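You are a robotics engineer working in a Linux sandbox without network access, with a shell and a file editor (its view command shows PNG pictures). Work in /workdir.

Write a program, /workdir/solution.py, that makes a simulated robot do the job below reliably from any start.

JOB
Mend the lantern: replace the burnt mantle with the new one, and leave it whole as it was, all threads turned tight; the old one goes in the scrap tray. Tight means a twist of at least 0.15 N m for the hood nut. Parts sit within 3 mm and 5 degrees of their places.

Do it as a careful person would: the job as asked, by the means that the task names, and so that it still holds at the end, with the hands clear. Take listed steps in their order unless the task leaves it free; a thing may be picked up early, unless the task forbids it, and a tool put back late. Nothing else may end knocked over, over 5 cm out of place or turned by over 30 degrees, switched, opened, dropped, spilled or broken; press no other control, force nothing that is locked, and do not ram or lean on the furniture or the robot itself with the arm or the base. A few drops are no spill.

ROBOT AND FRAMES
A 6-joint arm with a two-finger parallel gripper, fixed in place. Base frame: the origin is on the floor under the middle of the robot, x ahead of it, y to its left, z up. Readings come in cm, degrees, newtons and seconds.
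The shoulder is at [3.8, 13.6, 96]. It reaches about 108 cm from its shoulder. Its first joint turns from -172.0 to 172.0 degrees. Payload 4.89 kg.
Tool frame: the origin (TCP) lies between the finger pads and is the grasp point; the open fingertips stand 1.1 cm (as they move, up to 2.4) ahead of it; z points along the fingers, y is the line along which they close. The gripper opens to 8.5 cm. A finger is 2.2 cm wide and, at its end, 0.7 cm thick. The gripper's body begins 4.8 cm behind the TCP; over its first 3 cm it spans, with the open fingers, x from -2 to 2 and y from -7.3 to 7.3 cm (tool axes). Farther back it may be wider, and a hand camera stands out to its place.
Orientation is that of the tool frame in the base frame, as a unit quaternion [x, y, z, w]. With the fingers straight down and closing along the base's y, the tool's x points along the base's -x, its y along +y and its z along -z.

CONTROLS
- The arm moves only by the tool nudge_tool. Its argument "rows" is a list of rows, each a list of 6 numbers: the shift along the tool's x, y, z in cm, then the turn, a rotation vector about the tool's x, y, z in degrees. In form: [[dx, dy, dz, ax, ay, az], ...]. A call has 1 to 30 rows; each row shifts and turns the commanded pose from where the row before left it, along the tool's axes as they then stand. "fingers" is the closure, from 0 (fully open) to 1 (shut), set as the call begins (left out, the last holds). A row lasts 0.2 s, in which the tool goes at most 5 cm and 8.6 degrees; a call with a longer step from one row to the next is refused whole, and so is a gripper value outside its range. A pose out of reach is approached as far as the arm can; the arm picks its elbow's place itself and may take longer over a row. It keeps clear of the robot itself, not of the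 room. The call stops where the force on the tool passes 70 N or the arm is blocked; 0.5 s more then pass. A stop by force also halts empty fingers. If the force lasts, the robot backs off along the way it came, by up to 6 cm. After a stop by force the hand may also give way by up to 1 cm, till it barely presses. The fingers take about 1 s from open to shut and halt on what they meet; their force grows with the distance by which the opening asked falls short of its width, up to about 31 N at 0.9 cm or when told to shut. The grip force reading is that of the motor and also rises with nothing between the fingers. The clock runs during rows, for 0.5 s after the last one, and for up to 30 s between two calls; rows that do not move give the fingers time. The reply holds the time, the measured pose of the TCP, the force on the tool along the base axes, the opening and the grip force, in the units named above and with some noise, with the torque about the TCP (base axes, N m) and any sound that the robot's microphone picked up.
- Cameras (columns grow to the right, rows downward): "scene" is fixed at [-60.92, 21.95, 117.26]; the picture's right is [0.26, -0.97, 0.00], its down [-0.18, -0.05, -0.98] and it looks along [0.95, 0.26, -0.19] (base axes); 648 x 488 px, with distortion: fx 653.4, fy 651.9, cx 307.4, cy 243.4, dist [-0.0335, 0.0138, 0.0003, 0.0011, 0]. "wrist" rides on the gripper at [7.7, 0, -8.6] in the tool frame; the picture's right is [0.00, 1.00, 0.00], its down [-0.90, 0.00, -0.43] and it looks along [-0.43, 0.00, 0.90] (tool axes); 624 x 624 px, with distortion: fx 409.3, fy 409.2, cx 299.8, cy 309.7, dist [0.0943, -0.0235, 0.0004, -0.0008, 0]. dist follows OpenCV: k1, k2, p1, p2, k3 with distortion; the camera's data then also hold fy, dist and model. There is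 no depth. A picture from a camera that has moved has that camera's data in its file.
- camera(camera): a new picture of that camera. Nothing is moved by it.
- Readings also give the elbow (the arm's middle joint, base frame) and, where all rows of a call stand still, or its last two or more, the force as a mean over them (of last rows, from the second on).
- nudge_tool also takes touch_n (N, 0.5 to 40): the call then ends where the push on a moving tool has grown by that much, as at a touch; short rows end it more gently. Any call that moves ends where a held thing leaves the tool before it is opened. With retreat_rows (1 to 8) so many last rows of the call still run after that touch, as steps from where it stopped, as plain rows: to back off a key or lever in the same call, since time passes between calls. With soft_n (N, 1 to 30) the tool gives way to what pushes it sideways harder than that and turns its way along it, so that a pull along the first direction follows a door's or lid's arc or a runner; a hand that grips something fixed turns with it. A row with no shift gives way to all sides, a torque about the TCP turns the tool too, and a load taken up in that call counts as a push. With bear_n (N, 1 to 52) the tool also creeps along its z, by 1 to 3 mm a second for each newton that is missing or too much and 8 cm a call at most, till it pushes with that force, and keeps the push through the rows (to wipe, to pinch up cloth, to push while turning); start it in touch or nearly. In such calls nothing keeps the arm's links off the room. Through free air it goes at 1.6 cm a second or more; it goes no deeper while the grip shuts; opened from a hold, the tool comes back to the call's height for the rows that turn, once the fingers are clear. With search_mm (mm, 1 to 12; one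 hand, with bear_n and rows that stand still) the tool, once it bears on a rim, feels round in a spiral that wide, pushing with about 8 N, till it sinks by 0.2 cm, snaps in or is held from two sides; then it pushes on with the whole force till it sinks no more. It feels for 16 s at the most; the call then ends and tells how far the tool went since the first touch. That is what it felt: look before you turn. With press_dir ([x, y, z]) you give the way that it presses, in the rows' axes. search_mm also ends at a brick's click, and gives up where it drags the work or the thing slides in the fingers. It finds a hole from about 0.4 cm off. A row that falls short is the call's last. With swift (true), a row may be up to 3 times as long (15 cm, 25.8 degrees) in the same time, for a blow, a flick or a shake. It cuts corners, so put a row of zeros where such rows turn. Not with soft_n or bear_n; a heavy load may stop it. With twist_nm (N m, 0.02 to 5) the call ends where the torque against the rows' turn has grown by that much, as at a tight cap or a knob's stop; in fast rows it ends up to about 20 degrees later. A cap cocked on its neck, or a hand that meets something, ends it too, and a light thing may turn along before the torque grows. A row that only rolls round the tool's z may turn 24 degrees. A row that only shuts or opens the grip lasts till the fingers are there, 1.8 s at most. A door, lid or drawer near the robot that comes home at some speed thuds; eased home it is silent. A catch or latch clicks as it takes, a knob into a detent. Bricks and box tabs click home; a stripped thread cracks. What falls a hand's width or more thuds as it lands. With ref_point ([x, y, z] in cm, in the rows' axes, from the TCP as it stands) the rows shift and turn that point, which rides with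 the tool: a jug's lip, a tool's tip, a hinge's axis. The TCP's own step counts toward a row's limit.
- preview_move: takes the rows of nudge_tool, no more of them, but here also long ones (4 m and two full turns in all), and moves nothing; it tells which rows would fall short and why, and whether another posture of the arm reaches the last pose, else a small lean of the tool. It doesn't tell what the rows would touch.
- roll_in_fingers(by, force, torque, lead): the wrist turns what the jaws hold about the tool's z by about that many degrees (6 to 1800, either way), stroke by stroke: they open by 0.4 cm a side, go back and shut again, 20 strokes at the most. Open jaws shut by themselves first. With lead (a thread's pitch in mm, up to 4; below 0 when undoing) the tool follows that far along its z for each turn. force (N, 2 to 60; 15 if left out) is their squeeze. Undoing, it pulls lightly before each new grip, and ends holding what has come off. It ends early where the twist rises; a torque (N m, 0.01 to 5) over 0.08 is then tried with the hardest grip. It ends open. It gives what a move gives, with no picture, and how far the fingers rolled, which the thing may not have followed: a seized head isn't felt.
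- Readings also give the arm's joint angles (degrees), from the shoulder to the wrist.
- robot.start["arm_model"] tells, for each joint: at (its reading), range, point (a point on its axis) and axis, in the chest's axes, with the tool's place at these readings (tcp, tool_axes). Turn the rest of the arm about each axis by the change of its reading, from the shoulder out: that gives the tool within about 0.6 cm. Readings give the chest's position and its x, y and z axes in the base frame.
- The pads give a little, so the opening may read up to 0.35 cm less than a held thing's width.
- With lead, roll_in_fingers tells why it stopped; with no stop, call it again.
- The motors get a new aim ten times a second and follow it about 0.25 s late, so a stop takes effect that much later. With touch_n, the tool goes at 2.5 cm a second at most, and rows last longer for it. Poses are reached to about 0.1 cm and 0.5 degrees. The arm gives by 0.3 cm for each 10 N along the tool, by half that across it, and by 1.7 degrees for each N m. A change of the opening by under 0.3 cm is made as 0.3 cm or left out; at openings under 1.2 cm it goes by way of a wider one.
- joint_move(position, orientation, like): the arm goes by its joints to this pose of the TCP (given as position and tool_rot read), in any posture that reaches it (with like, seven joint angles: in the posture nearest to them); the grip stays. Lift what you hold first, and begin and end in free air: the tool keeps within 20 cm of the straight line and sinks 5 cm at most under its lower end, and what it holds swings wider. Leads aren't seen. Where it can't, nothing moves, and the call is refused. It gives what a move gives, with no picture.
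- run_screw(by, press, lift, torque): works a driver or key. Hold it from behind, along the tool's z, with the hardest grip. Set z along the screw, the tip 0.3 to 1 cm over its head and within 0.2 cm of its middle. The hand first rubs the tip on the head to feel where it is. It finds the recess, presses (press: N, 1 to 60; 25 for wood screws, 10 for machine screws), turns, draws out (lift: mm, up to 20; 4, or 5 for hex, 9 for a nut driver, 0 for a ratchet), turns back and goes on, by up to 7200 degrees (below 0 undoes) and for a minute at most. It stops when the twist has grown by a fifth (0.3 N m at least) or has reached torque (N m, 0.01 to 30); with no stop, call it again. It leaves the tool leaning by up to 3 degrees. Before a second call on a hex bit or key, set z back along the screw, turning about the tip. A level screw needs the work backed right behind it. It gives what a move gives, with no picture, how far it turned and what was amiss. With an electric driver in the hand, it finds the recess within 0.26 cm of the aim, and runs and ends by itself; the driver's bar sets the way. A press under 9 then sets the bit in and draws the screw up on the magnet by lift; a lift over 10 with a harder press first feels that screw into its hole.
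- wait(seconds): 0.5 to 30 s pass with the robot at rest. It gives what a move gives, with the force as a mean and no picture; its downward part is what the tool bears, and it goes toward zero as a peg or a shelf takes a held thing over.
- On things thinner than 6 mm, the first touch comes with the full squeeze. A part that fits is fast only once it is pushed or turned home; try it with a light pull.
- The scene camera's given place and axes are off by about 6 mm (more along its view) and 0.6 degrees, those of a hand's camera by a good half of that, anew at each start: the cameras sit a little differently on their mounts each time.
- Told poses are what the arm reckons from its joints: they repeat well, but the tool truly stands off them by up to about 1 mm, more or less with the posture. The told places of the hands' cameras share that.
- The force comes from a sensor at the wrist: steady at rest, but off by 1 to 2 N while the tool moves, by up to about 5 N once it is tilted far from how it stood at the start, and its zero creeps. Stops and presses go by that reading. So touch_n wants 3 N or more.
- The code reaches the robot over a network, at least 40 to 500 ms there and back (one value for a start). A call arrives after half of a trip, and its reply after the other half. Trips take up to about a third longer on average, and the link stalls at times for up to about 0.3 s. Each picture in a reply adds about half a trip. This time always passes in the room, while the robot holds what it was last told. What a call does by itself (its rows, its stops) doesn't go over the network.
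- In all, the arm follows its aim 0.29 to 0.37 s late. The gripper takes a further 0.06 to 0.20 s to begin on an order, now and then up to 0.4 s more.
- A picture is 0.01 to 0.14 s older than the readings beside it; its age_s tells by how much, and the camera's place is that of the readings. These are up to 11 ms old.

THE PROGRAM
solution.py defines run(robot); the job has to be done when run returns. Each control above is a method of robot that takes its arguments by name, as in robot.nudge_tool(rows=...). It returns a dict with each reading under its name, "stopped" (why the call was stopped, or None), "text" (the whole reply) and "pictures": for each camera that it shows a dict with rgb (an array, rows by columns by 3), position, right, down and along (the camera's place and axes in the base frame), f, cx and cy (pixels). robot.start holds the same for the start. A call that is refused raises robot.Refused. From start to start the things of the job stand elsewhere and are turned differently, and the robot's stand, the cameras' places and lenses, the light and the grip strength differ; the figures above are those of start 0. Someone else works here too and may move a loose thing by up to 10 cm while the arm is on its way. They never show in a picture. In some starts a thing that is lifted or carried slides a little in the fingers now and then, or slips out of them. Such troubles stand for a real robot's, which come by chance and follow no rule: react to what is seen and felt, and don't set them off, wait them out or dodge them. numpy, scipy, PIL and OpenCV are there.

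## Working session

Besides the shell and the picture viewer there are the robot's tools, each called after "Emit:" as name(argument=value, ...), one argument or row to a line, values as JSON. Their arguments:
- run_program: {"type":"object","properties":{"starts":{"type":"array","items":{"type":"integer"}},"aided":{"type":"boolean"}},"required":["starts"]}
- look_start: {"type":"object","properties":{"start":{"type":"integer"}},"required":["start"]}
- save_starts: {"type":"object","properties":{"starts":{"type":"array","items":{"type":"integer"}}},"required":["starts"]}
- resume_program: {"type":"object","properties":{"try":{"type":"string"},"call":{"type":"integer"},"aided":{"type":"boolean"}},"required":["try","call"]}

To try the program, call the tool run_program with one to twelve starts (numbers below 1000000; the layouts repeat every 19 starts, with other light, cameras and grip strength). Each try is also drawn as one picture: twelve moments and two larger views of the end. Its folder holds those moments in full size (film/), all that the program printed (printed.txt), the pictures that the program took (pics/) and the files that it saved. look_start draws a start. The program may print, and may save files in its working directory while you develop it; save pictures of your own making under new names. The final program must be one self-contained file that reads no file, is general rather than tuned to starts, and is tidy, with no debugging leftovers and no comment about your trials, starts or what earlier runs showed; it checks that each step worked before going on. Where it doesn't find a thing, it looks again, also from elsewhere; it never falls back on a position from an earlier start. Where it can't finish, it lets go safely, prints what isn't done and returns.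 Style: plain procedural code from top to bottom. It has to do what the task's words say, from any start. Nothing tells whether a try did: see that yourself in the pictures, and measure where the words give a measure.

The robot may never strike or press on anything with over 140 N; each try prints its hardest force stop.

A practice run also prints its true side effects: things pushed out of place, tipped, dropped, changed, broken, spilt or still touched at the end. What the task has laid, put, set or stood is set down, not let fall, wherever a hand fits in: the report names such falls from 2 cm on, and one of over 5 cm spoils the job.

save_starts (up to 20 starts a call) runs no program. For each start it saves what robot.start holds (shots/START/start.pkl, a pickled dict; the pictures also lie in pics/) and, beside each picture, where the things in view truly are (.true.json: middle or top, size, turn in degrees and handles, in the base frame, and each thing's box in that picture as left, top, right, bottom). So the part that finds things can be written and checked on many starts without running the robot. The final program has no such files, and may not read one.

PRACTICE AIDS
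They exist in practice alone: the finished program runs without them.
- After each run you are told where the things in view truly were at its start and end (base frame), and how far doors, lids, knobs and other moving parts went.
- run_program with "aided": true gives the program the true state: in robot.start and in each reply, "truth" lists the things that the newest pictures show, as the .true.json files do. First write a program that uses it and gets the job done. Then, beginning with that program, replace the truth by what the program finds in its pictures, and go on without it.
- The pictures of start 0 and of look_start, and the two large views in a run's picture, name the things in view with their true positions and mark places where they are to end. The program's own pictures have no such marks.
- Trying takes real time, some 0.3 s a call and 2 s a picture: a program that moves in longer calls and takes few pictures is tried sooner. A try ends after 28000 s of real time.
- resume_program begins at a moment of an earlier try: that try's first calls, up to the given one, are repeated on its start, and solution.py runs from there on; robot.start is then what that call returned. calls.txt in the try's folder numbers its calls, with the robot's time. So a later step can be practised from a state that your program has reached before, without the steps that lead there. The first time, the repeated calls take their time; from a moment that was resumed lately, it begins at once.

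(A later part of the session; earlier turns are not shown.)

View /workdir/pics/m.png

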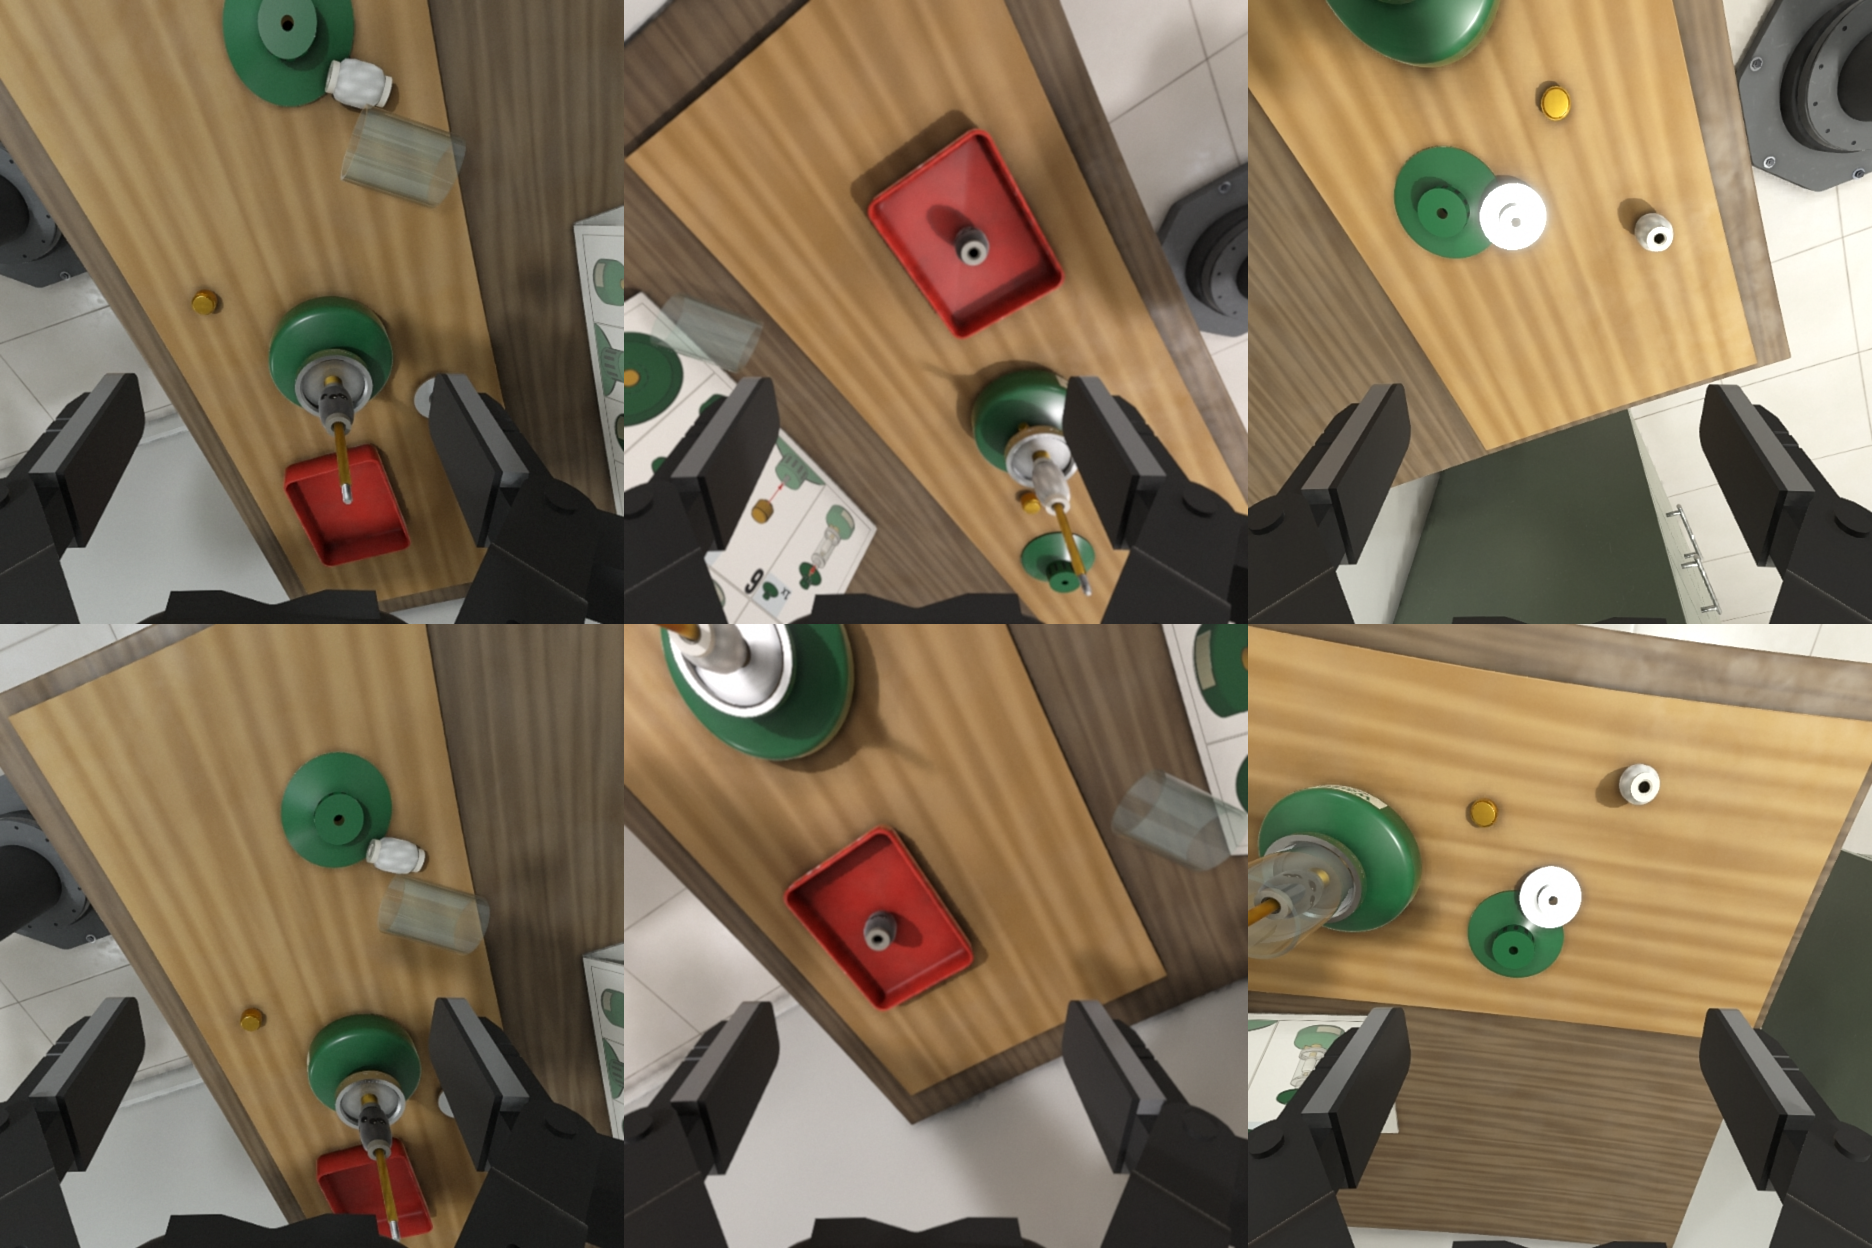

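```bash
cd /workdir && wc -l main.py && sed -n 1,420p main.py
```

```text
1312 main.py
"""Replaces the burnt mantle of the gas lantern and puts the lantern together again.

The parts are found by fitting their turned shapes to the lines in the pictures. Lengths are in cm, angles in degrees.
"""
import cv2
import numpy as np
from scipy.optimize import least_squares
from scipy.spatial.transform import Rotation as Rot

UP = np.array([0.0, 0.0, 1.0])
LEVEL = np.eye(2, 3)
STILL = [0.0] * 6

# Profiles of the turned parts: radius, height over the foot, and 1 where the edge is sharp.
SHAPES = {
    "base": [(0, 0, 0), (6.2, 0.03, 0), (6.28, 0.23, 0), (6.36, 2.68, 0), (6.22, 3.25, 0), (5.65, 3.85, 0),
             (4.6, 4.4, 0), (1.2, 4.8, 0), (1.2, 6.0, 0), (3.52, 6.02, 0), (3.61, 7.31, 1), (3.15, 7.31, 1),
             (2.92, 6.61, 0), (0.86, 6.6, 0), (0.87, 7.79, 0), (0.37, 7.8, 0), (0.39, 18.26, 0), (0.3, 18.4, 0),
             (0.3, 19.36, 0), (0.21, 19.51, 0), (0, 19.5, 0)],
    "mantle": [(0, 0.1, 0), (0.42, 0.1, 1), (1.05, 0, 1), (1.05, 0.5, 1), (1.38, 0.98, 0), (1.52, 1.78, 0),
               (1.52, 2.92, 0), (1.38, 3.72, 0), (1.05, 4.2, 1), (1.05, 4.7, 1), (0.42, 4.56, 1), (0, 4.55, 0)],
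    "globe": [(0, 0, 0), (2.66, 0, 1), (2.9, 0, 1), (2.9, 8.0, 1), (2.66, 8.0, 1), (0, 8.0, 0)],
    "cap": [(0, 0, 0), (2.49, 0.02, 1), (2.5, 0.6, 0), (2.95, 0.58, 1), (3.0, 0.91, 1), (1.38, 0.9, 0),
            (1.38, 2.3, 1), (0.44, 2.3, 1), (0, 2.29, 0)],
    "hood": [(0, 0.05, 0), (4.97, 0.05, 1), (4.98, 0.28, 0), (2.05, 1.81, 0), (2.06, 3.38, 1), (0.44, 3.4, 1),
             (0, 3.39, 0)],
    "nut": [(0, 0, 0), (0.35, 0, 1), (0.81, 0, 1), (0.8, 0.3, 0), (1.16, 0.28, 1), (1.19, 1.3, 0), (0.97, 1.6, 0),
            (0, 1.59, 0)],
}
SHAPES["burnt"] = SHAPES["mantle"]
HEIGHT = {name: max(z for _, z, _ in shape) for name, shape in SHAPES.items()}
RADIUS = {name: max(r for r, _, _ in shape) for name, shape in SHAPES.items()}
TITLE = {"base": "the lantern", "burnt": "the burnt mantle", "mantle": "the new mantle", "globe": "the globe",
         "cap": "the heat cap", "hood": "the hood", "nut": "the hood nut"}
# Height of each part's foot over the lantern's foot when it is in its place.
SEAT = {"burnt": 7.8, "mantle": 7.8, "globe": 6.6, "cap": 14.0, "hood": 15.1, "nut": 18.5}
OUTSIDE = {name: SEAT[name] for name in ("hood", "nut")}
# The tilts at which a part can come to rest.
RESTS = {"base": (0,), "burnt": (0, 90), "mantle": (0, 90), "globe": (0, 90), "cap": (0, 131, 180), "hood": (0, 180),
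         "nut": (0, 90, 180)}
# For a standing part: the height of the grip and the least height of the fingertips over its foot, the width there,
# whether it bears the hardest grip, and the leans of the hand with which it can go on and off the rod.
GRIP = {
    "nut": {"at": 0.8, "floor": 0.24, "width": 2.25, "hard": True, "leans": (0,)},
    "hood": {"at": 2.6, "floor": 2.1, "width": 4.0, "hard": True, "leans": (0, 15, 30)},
    "cap": {"at": 1.6, "floor": 1.24, "width": 2.7, "hard": True, "leans": (0, 15, 30)},
    "globe": {"at": 7.7, "floor": 0.2, "width": 5.8, "hard": False, "leans": (0, 15, 30)},
    "mantle": {"at": 2.35, "floor": 0.2, "width": 2.9, "hard": False, "leans": (33,)},
}
GRIP["burnt"] = GRIP["mantle"]
EITHER_WAY_UP = ("burnt", "mantle", "globe")
# Shares of an outline on lines that confirm a part where it is expected, and that count as a find in a search.
SEEN, FOUND = 0.5, 0.62
NUT_TOP = SEAT["nut"] + HEIGHT["nut"]
BOARD_THICKNESS = 1.5
TRAY_FLOOR, TRAY_RIM = 0.4, 3.0
PITCH, THREAD = 0.1, 0.6
NUT_OPEN = 3.6
SPARE = 1.5
PAD = 1.15
ANY_LEAN = (0, 15, -15, 30, -30)
FEELERS = [(0, 0), (0, 0), (0.15, 0), (-0.15, 0), (0, 0.15), (0, -0.15), (0.3, 0), (-0.3, 0)]
RETRY_SWINGS = (0, 0, 30, -30, 0, 60, -60, 0, 30, -30, 90, -90)
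TIGHT = 0.28
ROLL_LIMIT = 168
CELL = 0.04

SOLIDS = {}
S = {}


class Mishap(Exception):
    """A step didn't work; it is worth looking again and starting it over."""


class Unfinished(Exception):
    """The job can't be finished."""


# ---------------------------------------------------------------- geometry

def unit(v):
    return np.asarray(v, float) / np.linalg.norm(v)


def heading(yaw):
    return np.array([np.cos(np.radians(yaw)), np.sin(np.radians(yaw)), 0.0])


def yaw_of(v):
    return np.degrees(np.arctan2(v[1], v[0]))


def turn(rotvec):
    return cv2.Rodrigues(np.radians(np.asarray(rotvec, float)))[0]


def down(yaw, lean=0.0):
    """Tool axes with the fingers down and leaning towards the yaw; the camera is on the opposite side."""
    return turn([0, 0, yaw]) @ turn([0, -lean, 0]) @ np.diag([-1.0, 1.0, -1.0])


def tip_ahead(width):
    """How far the fingertips stand ahead of the TCP at this opening."""
    return 1.1 + 5.3 * (np.sqrt(1 - (0.656 - (8.5 - width) / 11.43) ** 2) - 0.755)


def part(name, foot, axis=UP):
    return {"name": name, "foot": np.array(foot, float), "axis": np.array(axis, float)}


def stack(foot, heights):
    """The lantern's base at this foot, and parts on its rod at these heights."""
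    return [part("base", foot)] + [part(name, foot + height * UP) for name, height in heights.items()]


def middle(thing):
    return thing["foot"] + thing["axis"] * HEIGHT[thing["name"]] / 2


def tilt_of(thing):
    return np.degrees(np.arccos(np.clip(thing["axis"][2], -1, 1)))


def extent(thing, way):
    """How far a part stands out from its middle along a direction."""
    along = thing["axis"] @ way
    across = np.sqrt(max(1 - along ** 2, 0))
    return max((z - HEIGHT[thing["name"]] / 2) * along + r * across for r, z, _ in SHAPES[thing["name"]])


def shifted(thing, change):
    """A part shifted by the first three numbers and turned about its middle by the last three."""
    axis = turn(change[3:]) @ thing["axis"]
    return part(thing["name"], middle(thing) + change[:3] - axis * HEIGHT[thing["name"]] / 2, axis)


def beyond(area, points):
    """How far points lie outside a level rectangle; negative inside it."""
    return (np.abs((points[..., :2] - area["centre"]) @ area["axes"]) - area["half"]).max(-1)


def ground(points):
    """Height of the table, board or tray under the points."""
    z = S["lantern"][2] - BOARD_THICKNESS * (beyond(S["board"], points) > 0)
    return z if S["tray"] is None else z + TRAY_FLOOR * (beyond(S["tray"], points) < -1)


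def resting(name, place, axis=UP):
    """A part with its middle over a place, come to rest on what is there."""
    thing = part(name, [0, 0, 0], axis)
    centre = [place[0], place[1], ground(place) + extent(thing, -UP)]
    return part(name, centre - middle(thing), axis)


def level_grid(centre, radius, step):
    g = np.arange(-radius, radius + step / 2, step)
    return centre + np.stack(np.meshgrid(g, g, [0.0]), -1)[:, :, 0]


# ---------------------------------------------------------------- pictures

def project(pic, points):
    d = (points - pic["eye"]) @ pic["axes"]
    depth = np.maximum(d[..., 2], 0.1)
    x, y = np.clip(d[..., 0] / depth, -1.3, 1.3), np.clip(d[..., 1] / depth, -1.3, 1.3)
    k1, k2, p1, p2, k3 = pic["dist"]
    r2 = x * x + y * y
    g = 1 + r2 * (k1 + r2 * (k2 + r2 * k3))
    return np.stack([pic["cx"] + pic["f"] * (x * g + 2 * p1 * x * y + p2 * (r2 + 2 * x * x)),
                     pic["cy"] + pic["fy"] * (y * g + p1 * (r2 + 2 * y * y) + 2 * p2 * x * y)], -1)


def rays(pic, pixels):
    lens = np.array([[pic["f"], 0, pic["cx"]], [0, pic["fy"], pic["cy"]], [0, 0, 1]])
    xy = cv2.undistortPoints(np.asarray(pixels, float).reshape(-1, 1, 2), lens, pic["dist"])[:, 0]
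    d = np.column_stack([xy, np.ones(len(xy))]) @ pic["axes"].T
    return d / np.linalg.norm(d, axis=1, keepdims=True)


def sample(image, pixels):
    flat = pixels.reshape(-1, 2).astype(np.float32)
    n = len(flat)
    flat = np.pad(flat, ((0, 512 - n % 512), (0, 0))).reshape(-1, 512, 2)
    out = cv2.remap(image, flat, None, cv2.INTER_LINEAR, borderMode=cv2.BORDER_CONSTANT)
    return out.reshape((-1,) + image.shape[2:])[:n].reshape(pixels.shape[:-1] + image.shape[2:])


def mounted(pic, fix):
    """The picture with its camera shifted and turned by the correction of its mount."""
    return dict(pic, eye=pic["told_eye"] + pic["told_axes"] @ fix[:3], axes=pic["told_axes"] @ turn(fix[3:]))


def prepare(raw, hand=None):
    """Makes maps of the colour ratios and of the edges from a picture."""
    u, _, v = np.linalg.svd(np.column_stack([raw["right"], raw["down"], raw["along"]]))
    pic = {"f": raw["f"], "fy": raw.get("fy", raw["f"]), "cx": raw["cx"], "cy": raw["cy"], "hand": hand,
           "dist": np.array(raw.get("dist", np.zeros(5)), float), "size": np.array(raw["rgb"].shape[1::-1]),
           "told_eye": np.array(raw["position"], float), "told_axes": u @ v}
    rgb = raw["rgb"].astype(np.float32)
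    soft = cv2.GaussianBlur(rgb, (0, 0), 0.9)
    logs = np.log(soft + 8)
    pic["colour"] = np.dstack([logs[..., 0] - logs[..., 1], logs[..., 2] - logs[..., 1], logs.mean(2)])
    level = cv2.GaussianBlur(rgb, (0, 0), 4) + 15
    mix = np.array([[0.15, 0.15, 0.15], [1, -1, 0], [0, -1, 1]], np.float32).T
    gx = (cv2.Sobel(soft, cv2.CV_32F, 1, 0, scale=0.125) / level) @ mix
    gy = (cv2.Sobel(soft, cv2.CV_32F, 0, 1, scale=0.125) / level) @ mix
    edge = np.dstack([(gx * gx).sum(2), 2 * (gx * gy).sum(2), (gy * gy).sum(2)]) / 0.03 ** 2
    grain = cv2.medianBlur(np.minimum(100 * np.sqrt(edge[..., 0] + edge[..., 2]), 55).astype(np.uint8), 41) / 100
    pic["edge"] = (edge - grain[..., None] ** 2 * [1, 0, 1]).astype(np.float32)
    return mounted(pic, np.zeros(6))


def strength(pic, name, pixels, normals):
    """Strength of an edge across the normals; about 1 for a clear one. The edges of glass are fainter."""
    t, nx, ny = sample(pic["edge"], pixels), normals[..., 0], normals[..., 1]
    edge = np.sqrt(np.maximum(t[..., 0] * nx * nx + t[..., 1] * nx * ny + t[..., 2] * ny * ny, 0))
    return edge * (1.5 if name == "globe" else 1.0)


def inside(thing, points):
    name = thing["name"]
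    if name not in SOLIDS:
        corners = np.round(np.array(SHAPES[name])[:, :2] / CELL).astype(np.int32) + [0, 3]
        solid = np.zeros((corners[:, 1].max() + 4, corners[:, 0].max() + 4), np.uint8)
        SOLIDS[name] = cv2.erode(cv2.fillPoly(solid, [corners], 1), np.ones((3, 3), np.uint8)) > 0
    solid = SOLIDS[name]
    d = points - thing["foot"]
    z = d @ thing["axis"]
    r = np.sqrt(np.maximum((d * d).sum(-1) - z * z, 0))
    return solid[np.clip(z / CELL + 3.5, 0, solid.shape[0] - 1).astype(int),
                 np.clip(r / CELL + 0.5, 0, solid.shape[1] - 1).astype(int)]


def in_view(pic, points):
    """Which points are in the picture and not behind the gripper."""
    pixels = project(pic, points)
    seen = ((pixels >= 4) & (pixels < pic["size"] - 4)).all(-1)
    if pic["hand"] is None:
        return seen
    p, R, width = pic["hand"]
    eye, d = (pic["eye"] - p) @ R, (points - pic["eye"]) @ R
    d = np.where(np.abs(d) < 1e-6, 1e-6, d)
    tip, h = tip_ahead(width), width / 2
    boxes = [((-2.1, -9, -20), (2.1, 9, -4.6))]
    for x, y0, y1, z in ((1.25, h - 0.08, h + 0.95, tip + 0.15), (1.0, h + 0.5, h + 1.5, tip - 1.0),
                         (1.5, h - 0.2, h + 2.0, tip - 3.4), (1.5, h, h + 4.2, tip - 4.2),
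                         (2.15, min(h - 0.3, 1.3), 9, tip - 5.3)):
        boxes += [((-x, y0, -20), (x, y1, z)), ((-x, -y1, -20), (x, -y0, z))]
    for low, high in boxes:
        a, b = (np.array(low) - eye) / d, (np.array(high) - eye) / d
        enter, leave = np.minimum(a, b).max(-1), np.maximum(a, b).min(-1)
        seen &= ~((enter < leave) & (enter < 1) & (leave > 0))
    return seen


def in_sight(pic, points, things):
    """Which points are in view and not behind any of the things, glass apart."""
    seen = in_view(pic, points)
    to_eye = pic["eye"] - points[seen]
    steps = np.r_[np.arange(0.12, 4, 0.14), np.arange(4, 24, 0.25)]
    way = points[seen, None] + (to_eye / np.linalg.norm(to_eye, axis=1, keepdims=True))[:, None] * steps[:, None]
    free = np.ones(len(way), bool)
    for thing in things:
        if thing["name"] != "globe":
            free &= ~inside(thing, way).any(1)
    seen[seen] = free
    return seen


def outline(pic, thing, others, gap=4.0):
    """A part's visible outline points, from its foot and a gap in pixels apart, and their normals in the picture."""
    shape = np.array(SHAPES[thing["name"]], float)
    across = unit(np.cross([0.0, 1.0, 0.0] if abs(thing["axis"][1]) < 0.9 else [1.0, 0.0, 0.0], thing["axis"]))
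    axes = np.array([across, np.cross(thing["axis"], across), thing["axis"]])
    eye = axes @ (pic["eye"] - thing["foot"])
    rho, bearing = max(np.hypot(eye[0], eye[1]), 1e-6), np.arctan2(eye[1], eye[0])
    nr, nz = np.diff(shape[:, 1]), -np.diff(shape[:, 0])
    points, tangents = [], []
    for i in range(1, len(shape) - 1):
        r, z, sharp = shape[i]
        spacing = gap * np.hypot(rho, eye[2] - z) / pic["f"]
        a = np.linspace(0, 2 * np.pi, int(max(2 * np.pi * r / spacing, 8)), endpoint=False)
        below, above = (nr[j] * (rho * np.cos(a - bearing) - r) + nz[j] * (eye[2] - z) > 0 for j in (i - 1, i))
        a = a[(below != above) | (below & (sharp > 0))]
        points.append(np.column_stack([r * np.cos(a), r * np.sin(a), z + 0 * a]))
        tangents.append(np.column_stack([-np.sin(a), np.cos(a), 0 * a]))
        limb = (r - nz[i] * (eye[2] - z) / nr[i]) / rho if abs(nr[i]) > 0.2 else 2
        if abs(limb) < 1:
            for a in (bearing + np.arccos(limb), bearing - np.arccos(limb)):
                ends = np.array([[q[0] * np.cos(a), q[0] * np.sin(a), q[1]] for q in shape[i:i + 2]])
                n = int(np.linalg.norm(np.diff(project(pic, thing["foot"] + ends @ axes), axis=0)) / gap + 0.5)
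                points.append(ends[0] + np.outer((np.arange(n) + 0.5) / max(n, 1), ends[1] - ends[0]))
                tangents.append(np.tile(unit(ends[1] - ends[0]), (n, 1)))
    arms, tangents = np.vstack(points) @ axes, np.vstack(tangents) @ axes
    seen = in_sight(pic, thing["foot"] + arms, [thing, *others])
    arms, tangents = arms[seen], tangents[seen]
    along = project(pic, thing["foot"] + arms + 0.02 * tangents) - project(pic, thing["foot"] + arms)
    return arms, along[:, ::-1] * [1, -1] / (np.linalg.norm(along, axis=1, keepdims=True) + 1e-9)


def match(pic, thing, others, reach):
    """Finds for each outline point the best line within reach (pixels): where it is, its weight and how far off."""
    arms, normals = outline(pic, thing, others)
    pixels = project(pic, thing["foot"] + arms)
    s = np.arange(-reach - 0.5, reach + 0.6, 0.5)
    line = pixels[:, None] + normals[:, None] * s[:, None]
    side = 1.5 * normals[:, None, ::-1] * [1, -1]
    g = sum(strength(pic, thing["name"], line + k * side, normals[:, None]) for k in (-1, 0, 1)) / 3
    peak = (g[:, 1:-1] >= g[:, :-2]) & (g[:, 1:-1] > g[:, 2:])
    k = np.argmax(peak * np.sqrt(g[:, 1:-1]) * np.exp(-(s[1:-1] / reach) ** 2), 1)
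    i = np.arange(len(k))
    a, b, c = g[i, k], g[i, k + 1], g[i, k + 2]
    off = s[k + 1] + 0.25 * np.clip((c - a) / np.maximum(2 * b - a - c, 1e-6), -1, 1)
    return arms, normals, pixels + normals * off[:, None], peak[i, k] * np.clip(b / 0.8, 0, 1), off


def views(pic, things, others=()):
    return [(pic, thing, [o for o in [*things, *others] if o is not thing]) for thing in things]


def share_on_lines(scene):
    found = [match(*view, 3) for view in scene]
    good = np.concatenate([(weight > 0.4) & (np.abs(off) < 1.5) for _, _, _, weight, off in found])
    return good.sum() / max(len(good), 20)


def fit(scene, sigma, reaches=(6, 4, 2.5, 2)):
    """Fits the numbers that scene() turns into views to the pictures' lines; they are expected within sigma of zero.

    Returns the numbers and the share of the outlines that then lies on lines."""
    x = np.zeros(len(sigma))
    for reach in reaches:
        before = scene(x)
        found = [match(*view, reach) for view in before]

        def misses(v):
            out = [v / sigma]
            for (pic, thing, _), (_, was, _), (arms, normals, goal, weight, _) in zip(scene(v), before, found):
                points = thing["foot"] + arms + np.cross(np.cross(was["axis"], thing["axis"]), arms)
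                e = ((project(pic, points) - goal) * normals).sum(1) / (0.3 * reach)
                out.append(weight * np.sign(e) * np.sqrt(np.log1p(e * e)))
            return np.concatenate(out)

        x = least_squares(misses, x, x_scale=sigma, max_nfev=6).x
    return x, share_on_lines(scene(x))


def refit(pic, things, ways, others=(), reaches=(6, 4, 2.5, 2)):
    """Moves things together along the ways (shifts and turns of a likely size) till they fit the picture."""
    ways = np.array(ways, float)
    x, score = fit(lambda v: views(pic, [shifted(t, v @ ways) for t in things], others), np.ones(len(ways)), reaches)
    return [shifted(t, x @ ways) for t in things], score


def slide_to_lines(pic, thing, others, radius, plane=LEVEL):
    """The part shifted in a plane, within the radius, to where most of its outline lies on lines, and a score."""
    arms, normals = outline(pic, thing, others, gap=6.0)
    step = 1.7 * np.linalg.norm(pic["eye"] - middle(thing)) / pic["f"]
    shifts = level_grid(np.zeros(3), radius, max(step, radius / 25))[..., :2].reshape(-1, 2) @ plane
    pixels = project(pic, thing["foot"] + shifts[:, None] + arms)
    scores = np.tanh(strength(pic, thing["name"], pixels, normals) / 1.5).sum(1) / max(len(arms), 15)
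    return part(thing["name"], thing["foot"] + shifts[np.argmax(scores)], thing["axis"]), scores.max()


def coloured_like(pic, name, points):
    """From 0 to 1, how far the colour at the points is that of a part, the tray or the board."""
    red, blue, light = np.moveaxis(sample(pic["colour"], project(pic, points)) - S["wood"], -1, 0)
    grey = (blue > 0.23) & (np.abs(red + 0.17) < 0.16)
    like = {"board": (red > -0.06) & (red < 0.15) & (blue > -0.25) & (blue < 0.085), "tray": red > 0.4,
            "base": red < -0.33, "hood": red < -0.33,
            "nut": ((blue < -0.27) & (red < 0.35)) | ((light > 0.35) & (red < -0.1) & (blue < 0.2)),
            "cap": grey, "mantle": grey & (light > -0.05), "burnt": grey & (light < 0.05)}[name]
    return (like * in_view(pic, points)).astype(np.float32)


# ---------------------------------------------------------------- finding things in pictures

def spot_lantern(pic):
    """The foot of the whole lantern, from its green tank and hood, anywhere within the arm's reach; or None."""
    red, blue, _ = np.moveaxis(pic["colour"], -1, 0)
    green = (np.clip((-red - 0.08) / 0.15, 0, 1) * (blue < 0)).astype(np.float32)
    pixels = np.argwhere(green[::3, ::3] > 0.5)[:, ::-1] * 3
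    if len(pixels) < 20:
        return None
    aims = rays(pic, pixels[::len(pixels) // 600 + 1])
    front = -aims * [1, 1, 0] / np.linalg.norm(aims[:, :2], axis=1, keepdims=True)
    probes = np.array([(r * np.cos(a), r * np.sin(a), z, weight) for a in np.radians(np.arange(-90, 91, 22.5))
                       for r, z, weight in ((5.8, 2, 1), (4.4, 15.4, 1), (7.2, 0.5, -1))]
                      + [(0, y, z, -1.5) for y, z in ((-5.9, 15.3), (5.9, 15.3), (-7.2, 2.5), (7.2, 2.5), (0, 19.3))])
    arms = probes[:, :1] * front[:, None] + probes[:, 1:2] * np.cross(UP, front)[:, None] + probes[:, 2:3] * UP
    feet = pic["eye"] + aims * np.geomspace(20, 300, 70)[:, None, None] - 16.5 * UP
    scores = sample(green, project(pic, feet[:, :, None] + arms)) @ probes[:, 3]
    scores[np.linalg.norm(feet - S["shoulder"], axis=2) > 110] = -np.inf
    best, best_score = None, 0.6
    for _ in range(3):
        foot = feet[np.unravel_index(np.argmax(scores), scores.shape)]
        scores[np.linalg.norm(feet - foot, axis=2) < 4] = -np.inf
        far = np.linalg.norm(foot - pic["eye"])
        reaches = [reach for reach in (16, 10, 6, 4) if reach < 1.5 * pic["f"] / far] + [2.5, 2]
        things, score = refit(pic, stack(foot, OUTSIDE), 0.05 * far * np.eye(3, 6), reaches=reaches)
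        if score > best_score:
            best, best_score = things[0]["foot"], score
    return best


def spot_area(pics, name, height):
    """The level rectangle round the largest patch with the colour of the board or the tray; or None."""
    cells = level_grid(S["lantern"] + height * UP, 60, 0.5)
    mask = np.max([coloured_like(pic, name, cells) for pic in pics], axis=0).astype(np.uint8)
    count, labels, stats, _ = cv2.connectedComponentsWithStats(cv2.morphologyEx(mask, cv2.MORPH_OPEN, np.ones((3, 3))))
    if count < 2:
        return None
    patch = cells[labels == 1 + np.argmax(stats[1:, cv2.CC_STAT_AREA])][:, :2]
    centre, size, angle = cv2.minAreaRect(patch.astype(np.float32))
    angle += 90 * (size[1] > size[0])
    angle += 180 * (heading(angle + 90) @ (S["lantern"] - S["shoulder"]) < 0)
    return {"centre": np.array(centre), "axes": np.array([heading(angle), heading(angle + 90)])[:, :2].T,
            "half": np.sort(size)[::-1] / 2 + 0.25}
```

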